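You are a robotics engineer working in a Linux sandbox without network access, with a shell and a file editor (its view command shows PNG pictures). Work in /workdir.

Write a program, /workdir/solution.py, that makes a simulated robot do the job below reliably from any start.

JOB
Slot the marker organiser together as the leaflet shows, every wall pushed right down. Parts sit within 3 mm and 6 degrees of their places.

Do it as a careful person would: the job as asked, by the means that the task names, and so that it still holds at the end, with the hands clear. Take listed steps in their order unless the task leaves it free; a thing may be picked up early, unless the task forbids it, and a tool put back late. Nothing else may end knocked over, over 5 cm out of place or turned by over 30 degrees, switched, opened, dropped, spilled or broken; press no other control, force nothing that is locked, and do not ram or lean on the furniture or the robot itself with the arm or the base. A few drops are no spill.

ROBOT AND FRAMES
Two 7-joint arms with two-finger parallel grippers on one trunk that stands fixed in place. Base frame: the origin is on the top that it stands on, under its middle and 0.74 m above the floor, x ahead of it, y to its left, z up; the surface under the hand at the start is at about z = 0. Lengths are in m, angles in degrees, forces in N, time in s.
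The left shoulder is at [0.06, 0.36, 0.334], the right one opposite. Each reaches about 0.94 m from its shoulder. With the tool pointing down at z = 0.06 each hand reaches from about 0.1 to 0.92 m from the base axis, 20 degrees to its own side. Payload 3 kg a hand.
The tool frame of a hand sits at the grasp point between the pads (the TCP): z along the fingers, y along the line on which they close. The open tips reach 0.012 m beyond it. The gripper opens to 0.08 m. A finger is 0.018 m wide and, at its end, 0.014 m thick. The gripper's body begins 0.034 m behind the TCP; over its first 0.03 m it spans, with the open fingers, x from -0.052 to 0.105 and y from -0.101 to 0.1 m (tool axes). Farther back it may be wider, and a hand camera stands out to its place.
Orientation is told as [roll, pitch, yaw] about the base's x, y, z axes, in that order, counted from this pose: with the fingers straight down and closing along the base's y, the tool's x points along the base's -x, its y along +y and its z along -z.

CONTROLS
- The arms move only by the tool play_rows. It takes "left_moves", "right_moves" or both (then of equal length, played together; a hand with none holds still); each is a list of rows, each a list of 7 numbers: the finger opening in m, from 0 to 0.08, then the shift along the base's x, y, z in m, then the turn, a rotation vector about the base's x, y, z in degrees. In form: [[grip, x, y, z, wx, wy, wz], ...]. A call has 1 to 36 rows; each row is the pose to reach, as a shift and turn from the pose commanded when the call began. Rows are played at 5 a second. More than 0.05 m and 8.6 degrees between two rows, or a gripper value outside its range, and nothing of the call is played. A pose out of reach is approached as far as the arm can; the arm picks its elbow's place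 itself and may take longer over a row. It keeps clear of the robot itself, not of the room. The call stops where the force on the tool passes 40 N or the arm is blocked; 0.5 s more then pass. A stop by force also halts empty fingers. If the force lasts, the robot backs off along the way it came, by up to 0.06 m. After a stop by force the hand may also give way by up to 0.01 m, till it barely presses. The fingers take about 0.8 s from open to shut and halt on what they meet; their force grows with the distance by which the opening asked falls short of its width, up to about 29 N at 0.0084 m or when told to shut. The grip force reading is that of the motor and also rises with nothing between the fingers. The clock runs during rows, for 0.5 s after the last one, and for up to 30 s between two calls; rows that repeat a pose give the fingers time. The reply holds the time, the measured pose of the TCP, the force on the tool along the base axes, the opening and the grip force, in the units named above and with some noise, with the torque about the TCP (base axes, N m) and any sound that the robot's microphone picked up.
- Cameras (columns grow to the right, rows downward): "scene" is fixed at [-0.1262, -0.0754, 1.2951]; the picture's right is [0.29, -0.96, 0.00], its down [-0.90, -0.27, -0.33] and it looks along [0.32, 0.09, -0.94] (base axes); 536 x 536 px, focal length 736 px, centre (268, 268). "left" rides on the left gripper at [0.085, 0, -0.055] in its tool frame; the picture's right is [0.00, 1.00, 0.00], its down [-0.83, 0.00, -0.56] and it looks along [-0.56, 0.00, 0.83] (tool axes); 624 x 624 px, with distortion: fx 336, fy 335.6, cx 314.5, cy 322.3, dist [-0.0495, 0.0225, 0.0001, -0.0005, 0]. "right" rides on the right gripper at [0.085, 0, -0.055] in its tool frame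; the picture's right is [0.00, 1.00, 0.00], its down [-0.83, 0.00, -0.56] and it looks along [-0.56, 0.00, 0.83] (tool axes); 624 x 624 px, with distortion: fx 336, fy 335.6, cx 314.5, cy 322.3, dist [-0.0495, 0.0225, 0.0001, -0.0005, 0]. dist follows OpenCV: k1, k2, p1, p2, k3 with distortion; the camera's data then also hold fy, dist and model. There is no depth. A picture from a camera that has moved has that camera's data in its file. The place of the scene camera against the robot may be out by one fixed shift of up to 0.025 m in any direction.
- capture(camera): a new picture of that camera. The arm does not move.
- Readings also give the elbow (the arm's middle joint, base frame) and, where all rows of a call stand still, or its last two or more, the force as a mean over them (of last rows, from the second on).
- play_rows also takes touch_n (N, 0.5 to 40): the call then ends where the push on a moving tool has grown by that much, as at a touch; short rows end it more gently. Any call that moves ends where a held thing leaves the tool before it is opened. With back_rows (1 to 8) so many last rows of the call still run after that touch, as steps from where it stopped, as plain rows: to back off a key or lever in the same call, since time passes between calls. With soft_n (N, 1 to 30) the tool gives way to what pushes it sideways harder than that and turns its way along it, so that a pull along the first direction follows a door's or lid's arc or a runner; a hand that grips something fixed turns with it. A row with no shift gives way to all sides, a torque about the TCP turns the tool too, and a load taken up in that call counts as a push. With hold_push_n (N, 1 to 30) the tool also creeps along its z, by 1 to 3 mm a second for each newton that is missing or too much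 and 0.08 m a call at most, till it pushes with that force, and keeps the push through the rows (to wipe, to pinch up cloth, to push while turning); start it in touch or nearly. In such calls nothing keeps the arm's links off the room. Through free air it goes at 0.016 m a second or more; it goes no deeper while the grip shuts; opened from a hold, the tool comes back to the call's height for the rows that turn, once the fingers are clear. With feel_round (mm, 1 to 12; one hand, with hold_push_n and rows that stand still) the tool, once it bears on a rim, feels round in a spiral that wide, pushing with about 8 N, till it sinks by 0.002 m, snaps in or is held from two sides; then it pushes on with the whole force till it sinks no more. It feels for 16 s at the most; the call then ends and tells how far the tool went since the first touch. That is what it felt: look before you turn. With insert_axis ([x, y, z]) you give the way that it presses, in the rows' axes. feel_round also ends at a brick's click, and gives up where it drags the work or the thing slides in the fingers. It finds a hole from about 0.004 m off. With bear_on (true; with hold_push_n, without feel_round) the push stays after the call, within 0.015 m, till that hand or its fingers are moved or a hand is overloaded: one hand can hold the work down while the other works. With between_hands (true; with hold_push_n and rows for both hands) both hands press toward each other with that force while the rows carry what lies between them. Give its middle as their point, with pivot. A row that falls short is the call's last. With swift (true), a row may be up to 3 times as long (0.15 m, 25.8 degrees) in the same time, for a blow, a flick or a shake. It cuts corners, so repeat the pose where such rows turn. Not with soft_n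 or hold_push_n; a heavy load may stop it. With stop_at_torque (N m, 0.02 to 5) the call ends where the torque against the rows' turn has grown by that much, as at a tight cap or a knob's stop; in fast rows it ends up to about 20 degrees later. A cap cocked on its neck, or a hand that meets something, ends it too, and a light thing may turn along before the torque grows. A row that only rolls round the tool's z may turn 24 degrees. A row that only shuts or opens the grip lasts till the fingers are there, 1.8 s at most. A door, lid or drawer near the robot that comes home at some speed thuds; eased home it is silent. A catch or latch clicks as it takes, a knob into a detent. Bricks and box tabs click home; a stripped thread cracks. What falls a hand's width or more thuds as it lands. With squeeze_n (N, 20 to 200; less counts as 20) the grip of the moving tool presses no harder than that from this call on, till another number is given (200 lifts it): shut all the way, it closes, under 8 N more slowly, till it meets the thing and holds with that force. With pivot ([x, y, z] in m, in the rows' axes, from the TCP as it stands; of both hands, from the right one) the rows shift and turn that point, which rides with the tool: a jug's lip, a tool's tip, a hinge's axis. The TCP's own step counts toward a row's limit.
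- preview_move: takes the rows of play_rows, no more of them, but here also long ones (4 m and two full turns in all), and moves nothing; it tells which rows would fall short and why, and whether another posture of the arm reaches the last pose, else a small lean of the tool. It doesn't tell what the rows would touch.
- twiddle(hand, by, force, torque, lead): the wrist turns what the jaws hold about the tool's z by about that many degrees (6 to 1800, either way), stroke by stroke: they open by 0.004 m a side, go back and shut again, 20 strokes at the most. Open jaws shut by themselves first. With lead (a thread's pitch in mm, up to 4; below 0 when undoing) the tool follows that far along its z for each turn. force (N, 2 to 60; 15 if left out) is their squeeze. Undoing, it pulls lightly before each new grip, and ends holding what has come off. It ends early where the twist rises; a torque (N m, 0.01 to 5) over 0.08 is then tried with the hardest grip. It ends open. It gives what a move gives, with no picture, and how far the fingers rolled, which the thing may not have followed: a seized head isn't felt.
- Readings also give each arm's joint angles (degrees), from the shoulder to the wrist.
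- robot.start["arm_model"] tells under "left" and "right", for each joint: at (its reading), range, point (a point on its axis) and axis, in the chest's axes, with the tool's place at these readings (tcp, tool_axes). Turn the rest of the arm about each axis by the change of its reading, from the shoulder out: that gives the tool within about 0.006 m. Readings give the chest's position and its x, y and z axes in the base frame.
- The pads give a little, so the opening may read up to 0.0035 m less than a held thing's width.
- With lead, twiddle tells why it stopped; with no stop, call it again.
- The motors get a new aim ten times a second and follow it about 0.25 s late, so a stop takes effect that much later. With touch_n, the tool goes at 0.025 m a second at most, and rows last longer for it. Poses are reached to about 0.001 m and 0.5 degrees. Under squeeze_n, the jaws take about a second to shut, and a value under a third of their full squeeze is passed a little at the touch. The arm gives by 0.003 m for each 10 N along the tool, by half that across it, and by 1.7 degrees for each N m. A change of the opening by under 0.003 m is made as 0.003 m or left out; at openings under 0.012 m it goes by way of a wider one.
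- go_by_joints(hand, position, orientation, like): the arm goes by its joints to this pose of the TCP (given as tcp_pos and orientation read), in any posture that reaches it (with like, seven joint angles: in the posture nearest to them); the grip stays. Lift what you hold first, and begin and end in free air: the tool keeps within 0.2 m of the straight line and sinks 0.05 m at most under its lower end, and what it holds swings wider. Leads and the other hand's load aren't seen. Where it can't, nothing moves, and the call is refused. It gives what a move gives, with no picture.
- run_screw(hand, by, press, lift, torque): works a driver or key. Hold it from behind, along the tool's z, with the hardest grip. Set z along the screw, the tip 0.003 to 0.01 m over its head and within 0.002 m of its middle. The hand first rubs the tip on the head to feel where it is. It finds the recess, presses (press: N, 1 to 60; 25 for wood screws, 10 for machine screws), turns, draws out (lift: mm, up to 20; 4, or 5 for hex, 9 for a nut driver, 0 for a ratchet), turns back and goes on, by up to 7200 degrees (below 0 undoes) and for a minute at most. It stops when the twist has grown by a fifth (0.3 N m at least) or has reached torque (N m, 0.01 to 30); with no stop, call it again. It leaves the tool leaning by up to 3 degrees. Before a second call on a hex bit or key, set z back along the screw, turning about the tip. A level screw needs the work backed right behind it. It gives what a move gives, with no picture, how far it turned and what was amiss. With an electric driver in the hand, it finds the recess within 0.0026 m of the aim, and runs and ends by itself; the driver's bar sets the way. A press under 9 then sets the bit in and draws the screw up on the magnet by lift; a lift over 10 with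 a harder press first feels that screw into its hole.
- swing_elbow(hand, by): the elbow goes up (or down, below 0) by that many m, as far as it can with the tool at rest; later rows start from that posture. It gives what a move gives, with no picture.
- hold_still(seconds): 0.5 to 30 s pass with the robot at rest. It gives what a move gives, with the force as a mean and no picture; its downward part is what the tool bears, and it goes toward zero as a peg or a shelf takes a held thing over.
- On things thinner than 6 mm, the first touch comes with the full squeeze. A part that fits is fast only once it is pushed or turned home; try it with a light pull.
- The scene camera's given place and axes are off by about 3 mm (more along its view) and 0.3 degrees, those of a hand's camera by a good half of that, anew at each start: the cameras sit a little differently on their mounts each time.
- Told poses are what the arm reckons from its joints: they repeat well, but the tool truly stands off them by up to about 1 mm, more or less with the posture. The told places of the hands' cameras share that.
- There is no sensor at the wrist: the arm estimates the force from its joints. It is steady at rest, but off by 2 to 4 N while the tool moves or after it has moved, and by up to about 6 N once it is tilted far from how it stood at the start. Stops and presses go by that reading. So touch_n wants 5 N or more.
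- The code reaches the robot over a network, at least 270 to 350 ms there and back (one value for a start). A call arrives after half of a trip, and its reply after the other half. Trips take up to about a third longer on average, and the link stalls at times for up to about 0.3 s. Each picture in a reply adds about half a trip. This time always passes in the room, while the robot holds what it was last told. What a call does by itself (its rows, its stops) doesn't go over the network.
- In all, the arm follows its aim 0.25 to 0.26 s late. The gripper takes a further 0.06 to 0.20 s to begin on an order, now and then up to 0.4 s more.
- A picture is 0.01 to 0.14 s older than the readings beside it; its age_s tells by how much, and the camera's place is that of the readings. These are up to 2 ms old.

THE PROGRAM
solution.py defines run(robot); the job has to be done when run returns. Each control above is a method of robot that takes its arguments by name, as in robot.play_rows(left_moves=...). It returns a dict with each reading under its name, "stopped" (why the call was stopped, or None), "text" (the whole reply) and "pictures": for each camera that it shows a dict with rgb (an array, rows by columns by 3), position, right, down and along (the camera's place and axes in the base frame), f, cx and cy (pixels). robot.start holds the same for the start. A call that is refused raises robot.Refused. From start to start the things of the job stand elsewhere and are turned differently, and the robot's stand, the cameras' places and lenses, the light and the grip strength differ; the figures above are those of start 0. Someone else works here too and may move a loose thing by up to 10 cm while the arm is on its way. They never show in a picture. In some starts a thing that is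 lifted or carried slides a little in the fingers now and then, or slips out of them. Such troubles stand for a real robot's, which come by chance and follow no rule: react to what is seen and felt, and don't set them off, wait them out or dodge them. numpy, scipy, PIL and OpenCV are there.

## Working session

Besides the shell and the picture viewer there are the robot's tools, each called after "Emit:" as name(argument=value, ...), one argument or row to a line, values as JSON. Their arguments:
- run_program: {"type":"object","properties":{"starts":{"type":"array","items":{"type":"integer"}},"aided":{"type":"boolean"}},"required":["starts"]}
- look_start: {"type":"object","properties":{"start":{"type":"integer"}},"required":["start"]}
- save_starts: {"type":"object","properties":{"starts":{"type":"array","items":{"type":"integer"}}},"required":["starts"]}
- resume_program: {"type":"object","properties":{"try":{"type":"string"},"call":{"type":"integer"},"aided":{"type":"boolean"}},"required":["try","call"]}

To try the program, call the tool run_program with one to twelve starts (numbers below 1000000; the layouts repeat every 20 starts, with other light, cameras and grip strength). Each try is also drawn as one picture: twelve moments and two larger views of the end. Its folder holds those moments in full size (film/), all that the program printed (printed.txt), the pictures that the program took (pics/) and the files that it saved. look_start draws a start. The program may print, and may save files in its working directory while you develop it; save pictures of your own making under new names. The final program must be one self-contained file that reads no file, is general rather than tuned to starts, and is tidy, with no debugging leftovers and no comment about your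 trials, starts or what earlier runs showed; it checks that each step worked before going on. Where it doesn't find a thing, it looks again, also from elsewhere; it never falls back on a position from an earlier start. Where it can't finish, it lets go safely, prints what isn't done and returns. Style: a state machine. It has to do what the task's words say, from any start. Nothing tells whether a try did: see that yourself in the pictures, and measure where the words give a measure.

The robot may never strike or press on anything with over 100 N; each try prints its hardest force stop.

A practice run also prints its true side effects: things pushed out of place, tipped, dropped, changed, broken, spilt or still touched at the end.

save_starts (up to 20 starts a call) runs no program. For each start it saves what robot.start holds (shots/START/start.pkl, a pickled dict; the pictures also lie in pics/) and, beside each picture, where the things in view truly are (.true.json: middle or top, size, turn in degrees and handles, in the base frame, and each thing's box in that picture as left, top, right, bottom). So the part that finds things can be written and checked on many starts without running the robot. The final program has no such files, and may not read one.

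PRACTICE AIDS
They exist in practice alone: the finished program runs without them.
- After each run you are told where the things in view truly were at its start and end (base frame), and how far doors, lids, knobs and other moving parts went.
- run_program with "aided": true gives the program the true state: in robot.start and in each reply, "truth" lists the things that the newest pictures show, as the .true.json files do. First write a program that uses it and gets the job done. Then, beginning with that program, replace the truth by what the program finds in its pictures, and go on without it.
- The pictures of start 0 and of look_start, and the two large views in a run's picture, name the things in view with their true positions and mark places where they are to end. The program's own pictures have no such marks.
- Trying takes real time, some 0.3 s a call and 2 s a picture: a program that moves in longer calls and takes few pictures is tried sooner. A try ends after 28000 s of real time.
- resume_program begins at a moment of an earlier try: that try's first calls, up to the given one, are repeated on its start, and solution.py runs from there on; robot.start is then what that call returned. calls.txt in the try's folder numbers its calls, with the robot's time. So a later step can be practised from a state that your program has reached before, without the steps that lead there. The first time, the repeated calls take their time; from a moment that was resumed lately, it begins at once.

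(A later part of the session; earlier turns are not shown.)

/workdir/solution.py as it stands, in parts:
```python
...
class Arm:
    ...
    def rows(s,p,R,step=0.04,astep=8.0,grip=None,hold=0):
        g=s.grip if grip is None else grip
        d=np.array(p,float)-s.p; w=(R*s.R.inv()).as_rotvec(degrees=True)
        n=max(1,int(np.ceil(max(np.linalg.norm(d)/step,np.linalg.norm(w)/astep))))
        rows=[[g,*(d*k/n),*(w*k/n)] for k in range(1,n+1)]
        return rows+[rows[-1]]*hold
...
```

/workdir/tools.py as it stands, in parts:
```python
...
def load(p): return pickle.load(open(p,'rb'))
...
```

```bash
cd /workdir; cat > lib1.py <<'EOF'
import numpy as np, cv2, pickle, json
from scipy.spatial.transform import Rotation as Rot
def rpy(r,p,y): return Rot.from_euler('xyz',[r,p,y],degrees=True)
def wrap(a): return (a+180)%360-180
class Arm:
    def __init__(s, robot, side):
        s.r=robot; s.side=side; s.last=robot.start if side+'_tcp_pos' in robot.start else robot.hold_still(seconds=0.5)
        s.a=np.zeros(3); s.sync(); s.grip=min(0.08,s.last[side+'_gripper_width'])
        s.sh=np.array([0.06,0.36 if side=='left' else -0.36])
    @property
    def at(s): return np.array(s.last[s.side+'_tcp_pos'],float)
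    def sync(s):
        s.p=s.at; a=np.array(s.last[s.side+'_orientation']); s.a=s.a+wrap(a-s.a)
    def play(s,poses,grip=None,tag=None,**kw):
        if grip is not None: s.grip=grip
        out=None
        for i in range(0,len(poses),36):
            R=rpy(*s.a); rows=[]
            for p,a in poses[i:i+36]:
                rows.append([s.grip,*(np.array(p)-s.p),*(rpy(*a)*R.inv()).as_rotvec(degrees=True)])
            s.last=s.r.play_rows(**{s.side+'_moves':[list(map(float,r)) for r in rows]},**kw)
            s.p,s.a=np.array(p,float),np.array(a,float)
            if s.last['stopped'] or np.linalg.norm(s.at-s.p)>0.02: s.sync(); tag=tag or 'STOP'; break
        if tag: s.say(tag)
        return s.last
    def go(s,p,a=None,step=0.04,astep=8.0,hold=0,**kw):
        a=s.a if a is None else np.array(a,float); p=np.array(p,float)
        n=max(1,int(np.ceil(max(np.linalg.norm(p-s.p)/step,np.linalg.norm(a-s.a)/astep))))
        poses=[(s.p+(p-s.p)*k/n,s.a+(a-s.a)*k/n) for k in range(1,n+1)]
        return s.play(poses+[poses[-1]]*hold,**kw)
    def say(s,tag=''):
        l=s.last; k=s.side
        e=(s.at-s.p)*1000
        print(k[0],tag,l['clock'],l[k+'_tcp_pos'],'e',np.round(e,1),l[k+'_orientation'],'F',l[k+'_force'],'w',l[k+'_gripper_width'],(l['stopped'] or '')[:17] if 'changed by' in (l['stopped'] or '') else (l['stopped'] or ''),l.get('sound',''))
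    def snap(s,name=None,cam=None):
        r=s.r.capture(camera=cam or s.side)
        pic=r['pictures'][cam or s.side]
        if name: pickle.dump({'pic':pic,'truth':r.get('truth'),'reply':{k:v for k,v in s.last.items() if k!='pictures'}},open(name+'.pkl','wb'))
        return r.get('truth')
def find(T,name,near=None):
    c=[t for t in T if name in t['name']]
    if near is not None: c.sort(key=lambda t:np.linalg.norm(np.array(t['centre'][:2])-near[:2]))
    return c[0] if c else None
def show(T,name,near,tag=''):
    t=find(T,name,near); b=find(T,'base')
    print('    TRUE',tag,t and (t['centre'],t['yaw'],t['tilt'],t['foot_top_z']),b and (b['centre'],b['yaw']))
EOF
cat > aided1.py <<'EOF'
def sink(A,goal,lat,log=False):
    goal=np.array(goal); lat=np.array(lat,float); along=np.array([lat[1],-lat[0],0]); jam=0; lastz=9
    for k in range(14):
        if log:
            while A.p[2]>goal[2]-0.004 and A.at[2]-A.p[2]<0.0045:
                A.go([goal[0],goal[1],A.p[2]-log],step=0.002,hold=1,tag='  step')
        else:
            A.go([goal[0],goal[1],goal[2]-0.008],step=0.004,touch_n=14,tag='  down')
        z=A.at[2]
        if z<goal[2]+0.0012: return True
        jam=jam+1 if lastz-z<0.002 else 0
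        lastz=z
        if jam>3: return False
        amp=0.0015+0.001*jam
        c=np.array([goal[0],goal[1],z-0.004])
        offs=[0,0.5,1,1,0,-1,-1,0,1,0,-1,0,0]
        A.play([(c+lat*amp*o,A.a) for o in offs],tag=f'  wiggle{jam}')
    return False
def run(robot):
    L=Arm(robot,'left'); R=Arm(robot,'right')
    park={'left':[0.40,0.52,0.36],'right':[0.40,-0.52,0.36]}
    L.go([L.p[0],L.p[1],0.36]); L.go(park['left'],[0,0,0])
    R.go([R.p[0],R.p[1],0.36]); R.go([0.42,-0.19,0.36],[0,0,0])
    R.go([0.36,0.05,0.30]); T=R.snap('top')
    state={'active':R}
    def use(A):
        O=state['active']
        if O is not A:
            O.go([O.p[0],O.p[1],0.25]); O.go(park[O.side],[0,0,0]); A.go([0.36,0.05,0.28])
            state['active']=A
    def base(A):
        b=find(A.snap(),'base'); return np.array(b['centre']),wrap(b['yaw']+90)
    for name,h,gx,dep in (('blue',.091,.06,.010),('red',.077,.02,.010),('orange',.063,-.02,.004),('yellow',.049,-.06,.004)):
      for attempt in range(3):
        w=np.array(find(T,name)['centre'])
        A=R if np.linalg.norm(w[:2]-R.sh)<0.78 else L
        use(A); yaw=90 if A is R else -90; sg=1 if A is R else -1
        zg=0.009+h-dep; off=0.018*sg
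        A.go([w[0],w[1]+off,0.17],[0,0,yaw],grip=0.022); T2=A.snap(name+'_rack'); show(T2,name,A.p,name)
        t=find(T2,name)
        if t is None or t['tilt']>10: return
        w=np.array(t['centre'])
        A.go([w[0],w[1]+off,0.13]); A.go([w[0],w[1]+off,zg],step=0.02)
        A.go(A.p,grip=0.0,tag='shut'); A.snap(name+'_shut')
        A.go([w[0],w[1]+off,zg+0.115],step=0.02,tag='up'); show(A.snap(name+'_up'),name,A.p)
        if A.last[A.side+'_gripper_width']<0.002: print('LOST at lift'); continue
        A.go([w[0],w[1]-0.2,zg+0.115],step=0.03)
        B,by=base(A); ex=rpy(0,0,by).apply([1,0,0]); ey=rpy(0,0,by).apply([0,1,0])
        g=B+ex*gx+ey*off
        A.go([g[0],g[1],zg+0.115],[0,0,yaw+by],step=0.03)
        A.go([g[0],g[1],zg+0.027],step=0.015,tag='hover'); show(A.snap(name+'_hover'),name,A.p)
        if A.last[A.side+'_gripper_width']<0.002: print('LOST in carry'); return
        ok=sink(A,[g[0],g[1],zg+0.012],ex,log=0.002 if name=='blue' and LOG else False)
        A.go(A.p,grip=0.02)
        A.go([A.p[0],A.p[1],0.17],step=0.02); show(A.snap(name+'_done'),name,A.p,f'done {ok}')
        if not ok: return
        break
    use(L); A=L
    cw=sorted([t for t in T if 'cross' in t['name']],key=lambda t:-t['centre'][1])
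    for i,(t,gy) in enumerate(zip(cw,(0,.036,-.036,.072,-.072))):
      for attempt in range(3):
        w=np.array(t['centre']); name=f'c{i}'
        yaw=0 if abs(t['yaw'])<90 else -180
        zg=0.009+0.054
        A.go([w[0],w[1],0.18],[0,0,yaw],grip=0.018); T2=A.snap(name+'_rack'); show(T2,'cross',A.p,name)
        t=find(T2,'cross',A.p); w=np.array(t['centre'])
        if t['tilt']>10: return
        A.go([w[0],w[1],0.12]); A.go([w[0],w[1],zg],step=0.02)
        A.go(A.p,grip=0.0,tag='shut'); A.snap(name+'_shut')
        A.go([w[0],w[1],zg+0.125],step=0.02,tag='up'); show(A.snap(name+'_up'),'cross',A.p)
        if A.last[A.side+'_gripper_width']<0.002: print('LOST at lift'); continue
        A.go([w[0],w[1]+0.138+i*0.04,zg+0.125],[0,0,0],step=0.03)
        B,by=base(A); ey=rpy(0,0,by).apply([0,1,0]); g=B+ey*gy
        A.go([g[0],g[1],zg+0.125],[0,0,by]); A.go([g[0],g[1],zg+0.107],step=0.015,tag='hover'); show(A.snap(name+'_hover'),'cross',A.p)
        if A.last[A.side+'_gripper_width']<0.002: print('LOST in carry'); return
        ok=sink(A,[g[0],g[1],zg+0.020],ey,log=0.006 if i==1 and LOG else False); A.snap(name+'_down')
        A.go(A.p,grip=0.014)
        A.go([A.p[0],A.p[1],0.18],step=0.02); show(A.snap(name+'_done'),'cross',A.p,f'done {ok}')
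        if not ok: return
        break
    A.go([0.25,B[1],0.2]); A.snap('end')
EOF
(cat lib1.py; echo "LOG=True"; cat aided1.py) > solution.py
```

```text
(no output)
```

Emit:
run_program(
  starts=[13],
  aided=true,
)

```text
start 13: the program ran to its end; ended at 139 s after 98 calls; force stops 0; side effects: none; picture: runs/009_start13/film.png
truly, at the start (base frame, m): yellow long wall middle [0.361, 0.272, 0.034], turned -90.0 degrees; orange long wall middle [0.237, 0.272, 0.041], turned -90.0 degrees; red long wall middle [0.423, 0.272, 0.048], turned -90.0 degrees; blue long wall middle [0.299, 0.272, 0.055], turned -90.0 degrees; sloping cross wall middle [0.315, -0.088, 0.052], turned 0.0 degrees; sloping cross wall middle [0.315, -0.128, 0.052], turned -180.0 degrees; sloping cross wall middle [0.315, -0.168, 0.052], turned 0.0 degrees; sloping cross wall middle [0.315, -0.208, 0.052], turned 0.0 degrees; sloping cross wall middle [0.315, -0.248, 0.052], turned -180.0 degrees; organiser leaflet middle [0.635, 0.066, 0.133], turned -89.0 degrees; organiser work board middle [0.355, 0.05, 0.012], turned -90.0 degrees; grooved organiser base middle [0.315, 0.05, 0.019], turned -90.0 degrees
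truly, at the end (base frame, m): yellow long wall middle [0.255, 0.05, 0.05], turned -90.0 degrees; orange long wall middle [0.237, 0.272, 0.041], turned -90.0 degrees; red long wall middle [0.335, 0.049, 0.06], turned -90.0 degrees; blue long wall middle [0.375, 0.05, 0.067], turned -90.0 degrees; sloping cross wall middle [0.315, -0.088, 0.052], turned 0.0 degrees; sloping cross wall middle [0.315, -0.128, 0.052], turned 180.0 degrees; sloping cross wall middle [0.315, -0.168, 0.052], turned 0.0 degrees; sloping cross wall middle [0.315, -0.208, 0.052], turned 0.0 degrees; sloping cross wall middle [0.315, -0.248, 0.052], turned 180.0 degrees; grooved organiser base middle [0.314, 0.049, 0.019], turned -90.0 degrees; organiser work board middle [0.355, 0.05, 0.012], turned -90.0 degrees; organiser leaflet middle [0.635, 0.066, 0.133], turned -89.0 degrees
18  
r shut 85.9 [0.237, 0.29, 0.1176] e [ 0.1 -0.1  0. ] [0.0, 0.0, 90.0] F [0.3, 0.1, -0.9] w 0.0  
r up 88.1 [0.2365, 0.2898, 0.1828] e [-0.5 -0.2 -0.2] [0.0, 0.0, 90.0] F [1.2, -1.9, -1.8] w 0.0  
    TRUE  ([0.237, 0.272, 0.041], -90.0, 0, [0.009, 0.072]) ([0.315, 0.05, 0.019], -90.0)
LOST at lift
    TRUE orange ([0.237, 0.272, 0.041], -90.0, 0, [0.009, 0.072]) ([0.315, 0.05, 0.019], -90.0)
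r STOP 93.3 [0.2371, 0.29, 0.1174] e [0. 0. 0.] [0.0, 0.0, 90.0] F [1.5, 1.3, 0.9] w 0.0218  
r shut 94.7 [0.237, 0.2899, 0.1172] e [-0.1 -0.1 -0.2] [0.0, 0.0, 90.0] F [1.6, 1.3, 0.9] w 0.0  
r up 96.8 [0.2366, 0.2899, 0.183] e [-0.4 -0.1  0. ] [0.0, 0.0, 89.9] F [0.8, 0.1, -3.2] w 0.0  
    TRUE  ([0.237, 0.272, 0.041], -90.0, 0, [0.009, 0.072]) ([0.315, 0.05, 0.019], -90.0)
LOST at lift
    TRUE yellow ([0.361, 0.272, 0.034], -90.0, 0, [0.009, 0.058]) ([0.315, 0.05, 0.019], -90.0)
r shut 103.7 [0.3611, 0.2894, 0.0539] e [ 0.1 -0.6 -0.1] [0.0, 0.0, 89.9] F [1.3, -0.7, -0.9] w 0.0035  
r up 106.3 [0.3609, 0.2897, 0.1692] e [-0.1 -0.3  0.2] [0.0, 0.1, 90.0] F [0.3, 0.3, -1.8] w 0.0035  
    TRUE  ([0.361, 0.272, 0.149], -90.0, 0, [0.124, 0.173]) ([0.315, 0.05, 0.019], -90.0)
r hover 113.5 [0.2542, 0.0678, 0.0809] e [-0.8 -0.2 -0.1] [0.0, 0.0, 89.9] F [1.4, 0.7, -1.3] w 0.0035  
    TRUE  ([0.254, 0.051, 0.058], -90.0, 2, [0.031, 0.085]) ([0.315, 0.05, 0.019], -90.0)
r   down 115.8 [0.2552, 0.0687, 0.0723] e [0. 0. 0.] [0.0, -0.1, 90.0] F [1.3, 1.3, -2.5] w 0.0035 stopped in row 5  
r   wiggle0 119.2 [0.2552, 0.0686, 0.0722] e [0.2 0.6 3.9] [-0.1, -0.1, 90.0] F [1.2, 2.3, 4.3] w 0.0035  
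r   down 120.6 [0.2545, 0.0677, 0.0712] e [0. 0. 0.] [0.0, 0.0, 89.9] F [2.7, 1.8, -4.3] w 0.0035 stopped in row 3  
r   wiggle1 124.0 [0.2549, 0.0679, 0.0709] e [-0.1 -0.1  3.7] [0.0, -0.1, 90.0] F [0.7, -1.8, 5.1] w 0.0035  
r   down 125.5 [0.255, 0.0682, 0.0708] e [0. 0. 0.] [0.0, -0.3, 90.0] F [1.5, 0.1, -5.6] w 0.0035 stopped in row 3  
r   wiggle2 128.9 [0.2552, 0.0681, 0.0702] e [0.2 0.1 3.4] [-0.1, -0.3, 90.0] F [0.9, 0.8, 5.4] w 0.0035  
r   down 130.3 [0.2553, 0.0679, 0.0701] e [0. 0. 0.] [0.0, -0.3, 90.0] F [0.5, -0.3, -1.0] w 0.0035 stopped in row 3  
r   wiggle3 133.8 [0.2552, 0.068, 0.0701] e [0.2 0.  4. ] [-0.1, -0.2, 90.1] F [-0.8, -2.5, 9.4] w 0.0035  
r   down 135.3 [0.2552, 0.0677, 0.0701] e [0. 0. 0.] [0.1, -0.2, 90.0] F [0.5, -0.6, 1.4] w 0.0035 stopped in row 3  
    TRUE done False ([0.255, 0.05, 0.05], -90.0, 3, [0.021, 0.078]) ([0.314, 0.049, 0.019], -90.0)
```

```bash
cd /workdir; head -32 runs/009_start13/printed.txt | cut -c1-150; python3 -c "
from tools import *
d=load('runs/009_start13/orange_shut.pkl')['reply']; print({k:v for k,v in d.items() if 'right_j' in k or 'elbow' in k})"
```

```text
    TRUE blue ([0.299, 0.272, 0.055], -90.0, 0, [0.009, 0.1]) ([0.315, 0.05, 0.019], -90.0)
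r shut 18.5 [0.2992, 0.29, 0.0901] e [ 0.2 -0.   0.1] [0.0, 0.1, 89.9] F [1.6, -0.1, 0.5] w 0.0039  
r up 21.1 [0.2988, 0.29, 0.2052] e [-0.2 -0.   0.2] [0.1, 0.2, 89.9] F [1.9, 0.7, -3.2] w 0.0039  
    TRUE  ([0.298, 0.273, 0.169], -90.0, 0, [0.124, 0.215]) ([0.315, 0.05, 0.019], -90.0)
r hover 28.0 [0.375, 0.0681, 0.1167] e [ 0.   0.1 -0.3] [0.0, 0.1, 89.9] F [1.7, 0.2, 0.7] w 0.0039  
    TRUE  ([0.374, 0.051, 0.081], -90.0, 0, [0.035, 0.127]) ([0.315, 0.05, 0.019], -90.0)
r   step 30.2 [0.3752, 0.068, 0.115] e [0.2 0.  0. ] [0.0, 0.1, 89.9] F [1.8, -0.4, 0.7] w 0.0039  
r   step 31.7 [0.3752, 0.068, 0.1131] e [0.2 0.  0.1] [0.0, 0.1, 89.9] F [1.9, -0.7, 0.6] w 0.0039  
r   step 33.1 [0.3751, 0.0679, 0.111] e [ 0.1 -0.1  0. ] [0.0, 0.1, 89.9] F [1.8, -1.0, 0.7] w 0.0039  
r   step 34.5 [0.3752, 0.0681, 0.1094] e [0.2 0.1 0.4] [0.0, 0.1, 89.9] F [1.6, -0.7, 1.1] w 0.0039  
r   step 36.1 [0.3754, 0.0677, 0.1086] e [ 0.4 -0.3  1.6] [0.0, 0.1, 89.9] F [1.0, -2.2, 2.4] w 0.0039  
r   step 37.5 [0.375, 0.0679, 0.1065] e [ 0.  -0.1  1.5] [-0.1, 0.3, 89.9] F [2.6, -3.1, 3.7] w 0.0039  
r   step 39.0 [0.3755, 0.068, 0.1051] e [0.5 0.  2.1] [0.0, 0.2, 89.9] F [2.0, -2.7, 4.5] w 0.0039  
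r   step 40.4 [0.3755, 0.0676, 0.1028] e [ 0.5 -0.4  1.8] [0.0, 0.2, 89.9] F [0.4, -2.3, 4.9] w 0.0039  
r   step 41.9 [0.3756, 0.0678, 0.1021] e [ 0.6 -0.2  3.1] [0.0, 0.1, 89.9] F [-0.4, -4.0, 7.8] w 0.0039  
r   step 43.4 [0.3758, 0.0679, 0.1021] e [ 0.8 -0.1  5.1] [0.0, 0.1, 89.9] F [-0.6, -7.2, 13.5] w 0.0039  
    TRUE done True ([0.375, 0.05, 0.067], -90.0, 0, [0.021, 0.112]) ([0.315, 0.05, 0.019], -90.0)
    TRUE red ([0.423, 0.272, 0.048], -90.0, 0, [0.009, 0.086]) ([0.315, 0.05, 0.019], -90.0)
r shut 54.5 [0.4231, 0.2901, 0.0761] e [0.1 0.1 0.1] [0.0, 0.2, 89.9] F [1.7, 0.2, -0.8] w 0.0039  
r up 57.1 [0.4231, 0.2899, 0.1915] e [ 0.1 -0.1  0.5] [0.0, 0.0, 89.9] F [1.5, 1.2, -3.0] w 0.0039  
    TRUE  ([0.423, 0.272, 0.163], -90.0, 0, [0.124, 0.201]) ([0.315, 0.05, 0.019], -90.0)
r hover 64.1 [0.3347, 0.0681, 0.1032] e [-0.3  0.1  0.2] [0.0, 0.0, 90.0] F [1.0, -0.4, -0.4] w 0.0039  
    TRUE  ([0.334, 0.05, 0.075], -90.0, 0, [0.036, 0.113]) ([0.315, 0.05, 0.019], -90.0)
r   down 66.9 [0.3353, 0.0684, 0.0878] e [0. 0. 0.] [0.0, 0.0, 90.0] F [1.5, -0.2, 1.0] w 0.0039 stopped in row 6  
    TRUE done True ([0.335, 0.05, 0.06], -90.0, 0, [0.021, 0.098]) ([0.315, 0.05, 0.019], -90.0)
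    TRUE orange ([0.237, 0.272, 0.041], -90.0, 0, [0.009, 0.072]) ([0.315, 0.05, 0.019], -90.0)
r STOP 75.9 [0.2371, 0.2897, 0.1172] e [0. 0. 0.] [0.0, 0.0, 90.0] F [1.2, 0.2, 0.9] w 0.023  
r shut 77.1 [0.2371, 0.2897, 0.1173] e [0.  0.  0.1] [0.0, 0.0, 90.0] F [1.1, 0.3, 0.9] w 0.0  
r up 79.3 [0.237, 0.2901, 0.183] e [0.  0.1 0. ] [0.0, 0.0, 90.0] F [2.2, 1.2, -1.2] w 0.0  
    TRUE  ([0.237, 0.272, 0.041], -90.0, 0, [0.009, 0.072]) ([0.315, 0.05, 0.019], -90.0)
LOST at lift
    TRUE orange ([0.237, 0.272, 0.041], -90.0, 0, [0.009, 0.072]) ([0.315, 0.05, 0.019], -90.0)
{'left_elbow': [-0.0472, 0.364, 0.6429], 'right_joint angles': [43.5, 44.0, 36.5, 96.6, -32.4, 50.5, 3.6], 'right_elbow': [0.2199, -0.1401, 0.5151]}
```

```bash
cd /workdir; cat lib1.py > solution.py; cat >> solution.py <<'EOF'
def prev(A,p,a):
    R=rpy(*A.a); hi=np.array(p)+[0,0,0.1]
    rows=[[A.grip,*(np.array(q)-A.p),*(rpy(*a)*R.inv()).as_rotvec(degrees=True)] for q in (hi,p)]
    return A.r.preview_move(**{A.side+'_moves':[list(map(float,r)) for r in rows]})
def run(robot):
    L=Arm(robot,'left'); R=Arm(robot,'right')
    R.go([R.p[0],R.p[1],0.36]); R.go([0.42,-0.19,0.36],[0,0,0])
    L.go([L.p[0],L.p[1],0.36]); L.go([0.40,0.52,0.36],[0,0,0])
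    R.go([0.33,0.08,0.22],[0,0,90],grip=0.02); T=R.snap()
    w=np.array(find(T,'orange')['centre'])
    first=True
    for park in ([0.40,0.52,0.36],[0.2,0.75,0.40],[0.55,0.36,0.45]):
        L.go(park,[0,0,0]); print('park',L.last['left_joint angles'])
        for off in (0,-0.018,-0.054):
            out=[]
            for tilt in (0,15,30):
                r=prev(R,[w[0],w[1]+off,0.068],[0,-tilt,90])
                if first: print(r); first=False
                out.append(r['text'].replace('\n',' ')[:110])
            print(off,out)
EOF
```

```text
(no output)
```

Emit:
run_program(
  starts=[0],
  aided=true,
)

```text
start 0: the program ran to its end; ended at 26 s after 36 calls; force stops 1, the hardest at 59 N; side effects: none; picture: runs/010_start0/film.png
truly, at the start (base frame, m): yellow long wall middle [0.311, 0.272, 0.034], turned -90.0 degrees; orange long wall middle [0.187, 0.272, 0.041], turned -90.0 degrees; red long wall middle [0.373, 0.272, 0.048], turned -90.0 degrees; blue long wall middle [0.249, 0.272, 0.055], turned -90.0 degrees; sloping cross wall middle [0.265, -0.088, 0.052], turned 0.0 degrees; sloping cross wall middle [0.265, -0.128, 0.052], turned -180.0 degrees; sloping cross wall middle [0.265, -0.168, 0.052], turned 0.0 degrees; sloping cross wall middle [0.265, -0.208, 0.052], turned 0.0 degrees; sloping cross wall middle [0.265, -0.248, 0.052], turned -180.0 degrees; organiser leaflet middle [0.587, 0.034, 0.133], turned -90.0 degrees
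truly, at the end (base frame, m): yellow long wall middle [0.311, 0.272, 0.034], turned -90.0 degrees; orange long wall middle [0.187, 0.272, 0.041], turned -90.0 degrees; red long wall middle [0.373, 0.272, 0.048], turned -90.0 degrees; blue long wall middle [0.249, 0.272, 0.055], turned -90.0 degrees; sloping cross wall middle [0.265, -0.088, 0.052], turned 0.0 degrees; sloping cross wall middle [0.265, -0.128, 0.052], turned -180.0 degrees; sloping cross wall middle [0.265, -0.168, 0.052], turned 0.0 degrees; sloping cross wall middle [0.265, -0.208, 0.052], turned 0.0 degrees; sloping cross wall middle [0.265, -0.248, 0.052], turned -180.0 degrees; grooved organiser base middle [0.265, 0.05, 0.019], turned -90.0 degrees; organiser work board middle [0.305, 0.05, 0.012], turned -90.0 degrees; organiser leaflet middle [0.587, 0.034, 0.133], turned -90.0 degrees
foot_top_z': [0.009, 0.029]}, {'name': 'organiser work board', 'centre': [0.305, 0.05, 0.012], 'size': [0.64, 0.31, 0.023], 'yaw': -90.0, 'tilt': 0, 'foot_top_z': [0.0, 0.023]}, {'name': 'organiser leaflet', 'centre': [0.587, 0.034, 0.133], 'size': [0.42, 0.193, 0.265], 'yaw': -90.0, 'tilt': 0, 'foot_top_z': [0.0, 0.265]}], 'pictures': {}}
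0 ['right hand would fall short: row 1, 2 (row 1: the arm would meet the other arm; short by 0.029 m and 0.0 degre', "right hand would fall short: row 2 (row 2: the arm would meet the robot's body; short by 0.05 m and 0.0 degree", "right hand would fall short: row 2 (row 2: the arm would meet the robot's body; short by 0.049 m and 0.0 degre"]
-0.018 ['right hand would fall short: row 1, 2 (row 1: the arm would meet the other arm; short by 0.012 m and 0.0 degre', 'every row is in reach', 'every row is in reach']
-0.054 ['every row is in reach', 'every row is in reach', 'every row is in reach']
l STOP 17.3 [0.2674, 0.6696, 0.3866] e [0. 0. 0.] [-0.1, 0.0, -1.4] F [5.7, -6.6, 1.2] w 0.0799 stopped in row 7 (left hand): the force on the tool passed its limit at 59 N (the readings are from after the stop); the commanded pose is now the measured one 
park [-20.1, -39.1, -29.9, 142.0, -19.0, 74.1, -40.2]
0 ['right hand would fall short: row 1, 2 (row 1: the arm would meet the other arm; short by 0.035 m and 0.0 degre', "right hand would fall short: row 2 (row 2: the arm would meet the robot's body; short by 0.05 m and 0.0 degree", "right hand would fall short: row 2 (row 2: the arm would meet the robot's body; short by 0.049 m and 0.0 degre"]
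-0.018 ['right hand would fall short: row 1, 2 (row 1: the arm would meet the other arm; short by 0.019 m and 0.0 degre', 'every row is in reach', 'every row is in reach']
-0.054 ['every row is in reach', 'every row is in reach', 'every row is in reach']
park [-1.4, -13.0, 1.2, 115.7, 0.4, 77.3, 0.2]
0 ['right hand would fall short: row 1, 2 (row 1: the arm would meet the other arm; short by 0.025 m and 0.0 degre', "right hand would fall short: row 2 (row 2: the arm would meet the robot's body; short by 0.05 m and 0.0 degree", "right hand would fall short: row 2 (row 2: the arm would meet the robot's body; short by 0.049 m and 0.0 degre"]
-0.018 ["right hand would fall short: row 2 (row 2: the arm would meet the robot's body; short by 0.05 m and 0.0 degree", 'every row is in reach', 'every row is in reach']
-0.054 ['every row is in reach', 'every row is in reach', 'every row is in reach']
```

```bash
cd /workdir; cat lib1.py > solution.py; cat >> solution.py <<'EOF'
import re
def prev(A,p,a):
    R=rpy(*A.a); hi=np.array(p)+[0,0,0.03]
    rows=[[A.grip,*(np.array(q)-A.p),*(rpy(*a)*R.inv()).as_rotvec(degrees=True)] for q in (hi,p)]
    t=A.r.preview_move(**{A.side+'_moves':[list(map(float,r)) for r in rows]})['text']
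    if 'every row' in t: return 'ok'
    m=re.search(r'short by ([0-9.]+) m and ([0-9.]+)',t)
    why='B' if 'body' in t else 'O' if 'other arm' in t else 'J' if 'joint' in t else 'R'
    return why+(str(int(float(m.group(1))*1000)) if m else t)
def run(robot):
    L=Arm(robot,'left'); R=Arm(robot,'right')
    R.go([R.p[0],R.p[1],0.36]); R.go([0.42,-0.19,0.36],[0,0,0])
    L.go([L.p[0],L.p[1],0.36]); L.go([0.45,0.42,0.62],[0,0,0],tag='park'); print(L.last['left_joint angles'],L.last['left_elbow'])
    for yaw,sg in ((90,-1),(265,1)):
        R.go([0.33,0.15,0.22],[0,0,yaw],grip=0.02,tag='pre'); print(R.last['right_joint angles'])
        yaw=90 if yaw==90 else 270
        for x in (0.187,0.237):
            print('yaw',yaw,'x',x)
            for y in ((0.236,0.254,0.272) if x<0.2 else (0.268,0.286,0.294,0.304,0.318,0.354)):
                print('  y',y,[prev(R,[x,y,0.068],[0,sg*t,yaw]) for t in (0,10,20,30,45,60)])
    R.go([0.33,0.1,0.22],[0,0,90]); R.go([0.45,-0.42,0.62],[0,0,0],tag='park'); print(R.last['right_joint angles'],R.last['right_elbow'])
    L.go([0.40,0.36,0.22],[0,0,-90],grip=0.02)
    for x in (0.237,0.299):
      for y in (0.318,0.354,0.39,0.426):
        print('L x',x,'y',y,[prev(L,[x,y,0.068],[0,t,-90]) for t in (-45,-30,-15,0,15,30,45)])
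EOF
```

```text
(no output)
```

Emit:
run_program(
  starts=[5],
  aided=true,
)

```text
start 5: the program ran to its end; ended at 94 s after 173 calls; force stops 0; side effects: none; picture: runs/011_start5/film.png
truly, at the start (base frame, m): yellow long wall middle [0.361, 0.372, 0.034], turned -90.0 degrees; orange long wall middle [0.237, 0.372, 0.041], turned -90.0 degrees; red long wall middle [0.423, 0.372, 0.048], turned -90.0 degrees; blue long wall middle [0.299, 0.372, 0.055], turned -90.0 degrees; sloping cross wall middle [0.315, 0.012, 0.052], turned 0.0 degrees; sloping cross wall middle [0.315, -0.028, 0.052], turned -180.0 degrees; sloping cross wall middle [0.315, -0.068, 0.052], turned 0.0 degrees; sloping cross wall middle [0.315, -0.108, 0.052], turned 0.0 degrees; sloping cross wall middle [0.315, -0.148, 0.052], turned -180.0 degrees; organiser leaflet middle [0.634, 0.135, 0.133], turned -93.0 degrees; organiser work board middle [0.355, 0.15, 0.012], turned -90.0 degrees; grooved organiser base middle [0.315, 0.15, 0.019], turned -90.0 degrees
truly, at the end (base frame, m): yellow long wall middle [0.361, 0.372, 0.034], turned -90.0 degrees; orange long wall middle [0.237, 0.372, 0.041], turned -90.0 degrees; red long wall middle [0.423, 0.372, 0.048], turned -90.0 degrees; blue long wall middle [0.299, 0.372, 0.055], turned -90.0 degrees; sloping cross wall middle [0.315, 0.012, 0.052], turned 0.0 degrees; sloping cross wall middle [0.315, -0.028, 0.052], turned -180.0 degrees; sloping cross wall middle [0.315, -0.068, 0.052], turned 0.0 degrees; sloping cross wall middle [0.315, -0.108, 0.052], turned 0.0 degrees; sloping cross wall middle [0.315, -0.148, 0.052], turned -180.0 degrees; grooved organiser base middle [0.315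, 0.15, 0.019], turned -90.0 degrees; organiser work board middle [0.355, 0.15, 0.012], turned -90.0 degrees; organiser leaflet middle [0.634, 0.135, 0.133], turned -93.0 degrees
l park 7.7 [0.4493, 0.4197, 0.62] e [-0.7 -0.3  0. ] [0.1, 0.0, 0.0] F [-1.2, -0.2, -1.1] w 0.0799  
[-12.6, -23.2, 2.7, 99.6, 1.0, 103.5, -9.8] [0.0141, 0.3461, 0.657]
r pre 12.0 [0.3302, 0.1505, 0.2199] e [ 0.2  0.5 -0.1] [0.2, -0.1, 89.9] F [0.6, -0.2, -0.4] w 0.0203  
[54.2, 12.8, 8.1, 119.6, -2.1, 47.8, -26.4]
yaw 90 x 0.187
  y 0.236 ['ok', 'ok', 'ok', 'ok', 'ok', 'ok']
  y 0.254 ['O32', 'B5', 'ok', 'ok', 'ok', 'ok']
  y 0.272 ['B31', 'B25', 'B18', 'B10', 'ok', 'ok']
yaw 90 x 0.237
  y 0.268 ['ok', 'ok', 'ok', 'ok', 'ok', 'ok']
  y 0.286 ['B10', 'B4', 'ok', 'ok', 'ok', 'ok']
  y 0.294 ['B21', 'B9', 'B32', 'ok', 'ok', 'ok']
  y 0.304 ['B20', 'B20', 'B11', 'B5', 'ok', 'ok']
  y 0.318 ['B34', 'B23', 'B20', 'B16', 'B7', 'ok']
  y 0.354 ['B41', 'B37', 'O52', 'B35', 'B33', 'B31']
r pre 38.1 [0.3295, 0.1503, 0.2199] e [-0.5  0.3 -0.1] [0.0, 0.2, -94.7] F [0.6, -0.8, 1.9] w 0.0203  
[36.6, 14.0, 26.3, 119.7, -8.3, 47.8, -197.4]
yaw 270 x 0.187
  y 0.236 ['ok', 'ok', 'ok', 'ok', 'ok', 'ok']
  y 0.254 ['B16', 'B7', 'ok', 'ok', 'ok', 'ok']
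  y 0.272 ['O31', 'B25', 'B20', 'B10', 'ok', 'ok']
yaw 270 x 0.237
  y 0.268 ['ok', 'ok', 'ok', 'ok', 'ok', 'ok']
  y 0.286 ['O10', 'B5', 'ok', 'ok', 'ok', 'ok']
  y 0.294 ['O21', 'B11', 'B4', 'ok', 'ok', 'ok']
  y 0.304 ['B20', 'B16', 'B11', 'B5', 'ok', 'ok']
  y 0.318 ['B27', 'B24', 'B20', 'B17', 'B8', 'ok']
  y 0.354 ['B43', 'O49', 'B36', 'B35', 'B33', 'B32']
r park 68.6 [0.4497, -0.4206, 0.6202] e [-0.3 -0.6  0.2] [0.1, 0.0, 0.1] F [0.5, -0.6, 1.7] w 0.0203  
[16.3, -24.5, -17.3, 99.3, -7.2, 104.2, -1.4] [0.0103, -0.4, 0.6539]
L x 0.237 y 0.318 ['J90', 'B105', 'B122', 'B120', 'B114', 'B105', 'B12']
L x 0.237 y 0.354 ['J77', 'B97', 'B118', 'B117', 'B115', 'B109', 'B98']
L x 0.237 y 0.39 ['B10', 'J86', 'B118', 'B118', 'B117', 'B113', 'B107']
L x 0.237 y 0.426 ['ok', 'J55', 'J92', 'B122', 'B122', 'B120', 'B116']
L x 0.299 y 0.318 ['ok', 'J15', 'B35', 'B36', 'B8', 'ok', 'ok']
L x 0.299 y 0.354 ['ok', 'ok', 'J27', 'B38', 'B38', 'ok', 'ok']
L x 0.299 y 0.39 ['ok', 'ok', 'J6', 'B37', 'B55', 'B43', 'ok']
L x 0.299 y 0.426 ['ok', 'ok', 'ok', 'B24', 'B59', 'B52', 'ok']
```

```bash
cd /workdir; cat $(ls -d runs/* | tail -1)/printed.txt | head -14 | cut -c1-170
```

```text
l park 7.7 [0.4493, 0.4197, 0.62] e [-0.7 -0.3  0. ] [0.1, 0.0, 0.0] F [-1.2, -0.2, -1.1] w 0.0799  
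[-12.6, -23.2, 2.7, 99.6, 1.0, 103.5, -9.8] [0.0141, 0.3461, 0.657]
r pre 12.0 [0.3302, 0.1505, 0.2199] e [ 0.2  0.5 -0.1] [0.2, -0.1, 89.9] F [0.6, -0.2, -0.4] w 0.0203  
[54.2, 12.8, 8.1, 119.6, -2.1, 47.8, -26.4]
yaw 90 x 0.187
  y 0.236 ['ok', 'ok', 'ok', 'ok', 'ok', 'ok']
  y 0.254 ['O32', 'B5', 'ok', 'ok', 'ok', 'ok']
  y 0.272 ['B31', 'B25', 'B18', 'B10', 'ok', 'ok']
yaw 90 x 0.237
  y 0.268 ['ok', 'ok', 'ok', 'ok', 'ok', 'ok']
  y 0.286 ['B10', 'B4', 'ok', 'ok', 'ok', 'ok']
  y 0.294 ['B21', 'B9', 'B32', 'ok', 'ok', 'ok']
  y 0.304 ['B20', 'B20', 'B11', 'B5', 'ok', 'ok']
  y 0.318 ['B34', 'B23', 'B20', 'B16', 'B7', 'ok']
```

```bash
cd /workdir; cat > aided2.py <<'EOF'
def sink(A,goal,lat):
    goal=np.array(goal); lat=np.array(lat,float); along=np.array([lat[1],-lat[0],0]); jam=0; lastz=9; hist=[]
    for k in range(14):
        A.go([goal[0],goal[1],goal[2]-0.010],step=0.004,touch_n=20,quiet=True)
        z=A.at[2]; hist.append(round((z-goal[2])*1000,1))
        if z<goal[2]+0.0012: return True,hist
        jam=jam+1 if lastz-z<0.002 else 0
        lastz=z
        if jam>3: return False,hist
        amp=0.002+0.001*jam
        c=np.array([goal[0],goal[1],z-0.004])
        offs=[(0,0),(.5,0),(1,0),(1,.5),(0,1),(-1,.5),(-1,0),(-1,-.5),(0,-1),(1,-.5),(1,0),(0,0),(-1,0),(0,0),(0,0)]
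        A.play([(c+lat*amp*o+along*amp*q,A.a) for o,q in offs])
    return False,hist
def inhand(A,T,name):
    t=find(T,name,A.at)
    if not t: return 'unseen'
    d=rpy(0,0,A.a[2]).inv().apply(np.array(t['centre'])-A.at)*1000
    return f"[{d[0]:.0f} {d[1]:.0f} {d[2]:.0f} t{t['tilt']} w{A.last[A.side+'_gripper_width']*1000:.1f}]"
def watch(T,S,tag):
    for t in T:
        if 'wall' in t['name']: continue
        o=S.get(t['name'])
        if o and (np.linalg.norm(np.array(o['centre'])-t['centre'])>0.003 or abs(o['yaw']-t['yaw'])>1): print('  MOVED',tag,t['name'],o['centre'],o['yaw'],t['centre'],t['yaw'])
        S[t['name']]=t
def run(robot):
    L=Arm(robot,'left'); R=Arm(robot,'right'); S={}; watch(robot.start['truth'],S,'')
    park={'left':[0.45,0.42,0.62],'right':[0.45,-0.42,0.62]}
    L.go([L.p[0],L.p[1],0.38]); L.go(park['left'],[0,0,0])
    R.go([R.p[0],R.p[1],0.36]); R.go([0.42,-0.19,0.36],[0,0,0])
    R.go([0.36,0.05,0.33],[0,25,0]); T=R.snap('top'); watch(T,S,'top')
    state={'active':R}
    def use(A):
        O=state['active']
        if O is not A:
            O.go([O.p[0],O.p[1],0.25]); O.go([0.38,0.3*np.sign(O.sh[1]),0.36],[0,0,0]); O.go(park[O.side],[0,0,0]); A.go([0.38,0.25*np.sign(A.sh[1]),0.33]); 
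            state['active']=A
    def base(A):
        T=A.snap(); watch(T,S,'carry'); b=S['grooved organiser base']; return np.array(b['centre']),wrap(b['yaw']+90)
    for name,h,gx,dep in (('blue',.091,.06,.010),('red',.077,.02,.010),('orange',.063,-.02,.004),('yellow',.049,-.06,.004)):
      for attempt in range(3):
        w=np.array(find(T,name)['centre'])
        A=R if np.linalg.norm(w[:2]-R.sh)<0.78 else L
        use(A); yaw=90 if A is R else -90
        zg=0.009+h-dep; off=0
        for off in (0,-0.018,-0.054,None):
            if off is None or A is L or np.hypot(max(0,w[0]-0.1-0.06),max(0,0.36-w[1]-off-0.032))>0.095: break
        if off is None: print('skip',name); break
        A.go([w[0],w[1]+off,0.17],[0,0,yaw],grip=0.022); T2=A.snap(name+'_rack'); watch(T2,S,name)
        t=find(T2,name)
        if t is None or t['tilt']>10: print('fallen',t); return
        if np.linalg.norm(w-t['centre'])>0.002: print('  MOVED',name,w,t['centre'],t['yaw'])
        w=np.array(t['centre'])
        A.go([w[0],w[1]+off,0.13]); A.go([w[0],w[1]+off,zg],step=0.02)
        A.go(A.p,grip=0.0); log=[inhand(A,A.snap(name+'_shut'),name)]
        A.go([w[0],w[1]+off,zg+0.105],step=0.02); log.append(inhand(A,A.snap(name+'_up'),name))
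        if A.last[A.side+'_gripper_width']<0.002: print(name,'LOST at lift',log,A.last['text'][:0],find(A.snap(),name)); continue
        A.go([w[0],w[1]-0.2,zg+0.105],step=0.03)
        B,by=base(A); ex=rpy(0,0,by).apply([1,0,0]); ey=rpy(0,0,by).apply([0,1,0])
        g=B+ex*gx+ey*off
        if A.last[A.side+'_gripper_width']<0.002: print(name,'LOST in carry',log,find(A.snap(),name)); return
        A.go([g[0],g[1],zg+0.105],[0,0,yaw+by],step=0.03)
        A.go([g[0],g[1],zg+0.027],step=0.015); T2=A.snap(name+'_hover'); log.append(inhand(A,T2,name))
        if A.last[A.side+'_gripper_width']<0.002: print(name,'LOST in carry',log,find(T2,name)); return
        ok,hist=sink(A,[g[0],g[1],zg+0.012],ex)
        A.go(A.p,grip=0.02)
        A.go([A.p[0],A.p[1],0.17],step=0.02); t=find(A.snap(name+'_done'),name); print(name,A.side[0],off,*log,ok,hist,t['foot_top_z'])
        if t['foot_top_z'][1]>0.0225+h:
            c=B+ex*gx
            A.go([c[0],c[1],0.021+h+0.03],grip=0.0); A.go([c[0],c[1],0.021+h],step=0.004,touch_n=20,quiet=True); z=A.at[2]
            A.go([c[0],c[1],0.17]); t=find(A.snap(),name); print('   pressed',z,t['foot_top_z'])
            if t['foot_top_z'][1]>0.0225+h: return
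        break
    use(L); A=L
    cw=sorted([t for t in T if 'cross' in t['name']],key=lambda t:-t['centre'][1])
    for i,(t,gy) in enumerate(zip(cw,(0,.036,-.036,.072,-.072))):
      for attempt in range(3):
        w=np.array(t['centre']); name=f'c{i}'
        yaw=0 if abs(t['yaw'])<90 else -180
        zg=0.009+0.054
        A.go([w[0],w[1],0.18],[0,0,yaw],grip=0.018); T2=A.snap(name+'_rack'); watch(T2,S,name)
        t=find(T2,'cross',A.p)
        if np.linalg.norm(w-t['centre'])>0.002: print('  MOVED',name,w,t['centre'],t['yaw'])
        w=np.array(t['centre'])
        if t['tilt']>10: print('fallen',t); return
        A.go([w[0],w[1],0.12]); A.go([w[0],w[1],zg],step=0.02)
        A.go(A.p,grip=0.0); log=[inhand(A,A.snap(name+'_shut'),'cross')]
        A.go([w[0],w[1],zg+0.125],step=0.02); log.append(inhand(A,A.snap(name+'_up'),'cross'))
        if A.last[A.side+'_gripper_width']<0.002: print(name,'LOST at lift',log,find(A.snap(),'cross',A.p)); continue
        A.go([w[0],w[1]+0.138+i*0.04,zg+0.125],[0,0,0],step=0.03)
        B,by=base(A); ey=rpy(0,0,by).apply([0,1,0]); g=B+ey*gy
        if A.last[A.side+'_gripper_width']<0.002: print(name,'LOST in carry',log); return
        A.go([g[0],g[1],zg+0.125],[0,0,by]); A.go([g[0],g[1],zg+0.107],step=0.015); log.append(inhand(A,A.snap(name+'_hover'),'cross'))
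        if A.last[A.side+'_gripper_width']<0.002: print(name,'LOST in carry',log); return
        ok,hist=sink(A,[g[0],g[1],zg+0.020],ey); A.snap(name+'_down')
        A.go(A.p,grip=0.014)
        A.go([A.p[0],A.p[1],0.18],step=0.02); t=find(A.snap(name+'_done'),'cross',A.p); print(name,*log,ok,hist,t['foot_top_z'])
        if not ok: return
        break
    A.go([0.25,B[1],0.2]); A.snap('end')
EOF
sed -i 's/def play(s,poses,grip=None,tag=None,\*\*kw)/def play(s,poses,grip=None,tag=None,quiet=False,**kw)/; s/        if tag: s.say(tag)/        if tag and not quiet: s.say(tag)/' lib1.py
cat lib1.py aided2.py > solution.py
```

```text
(no output)
```

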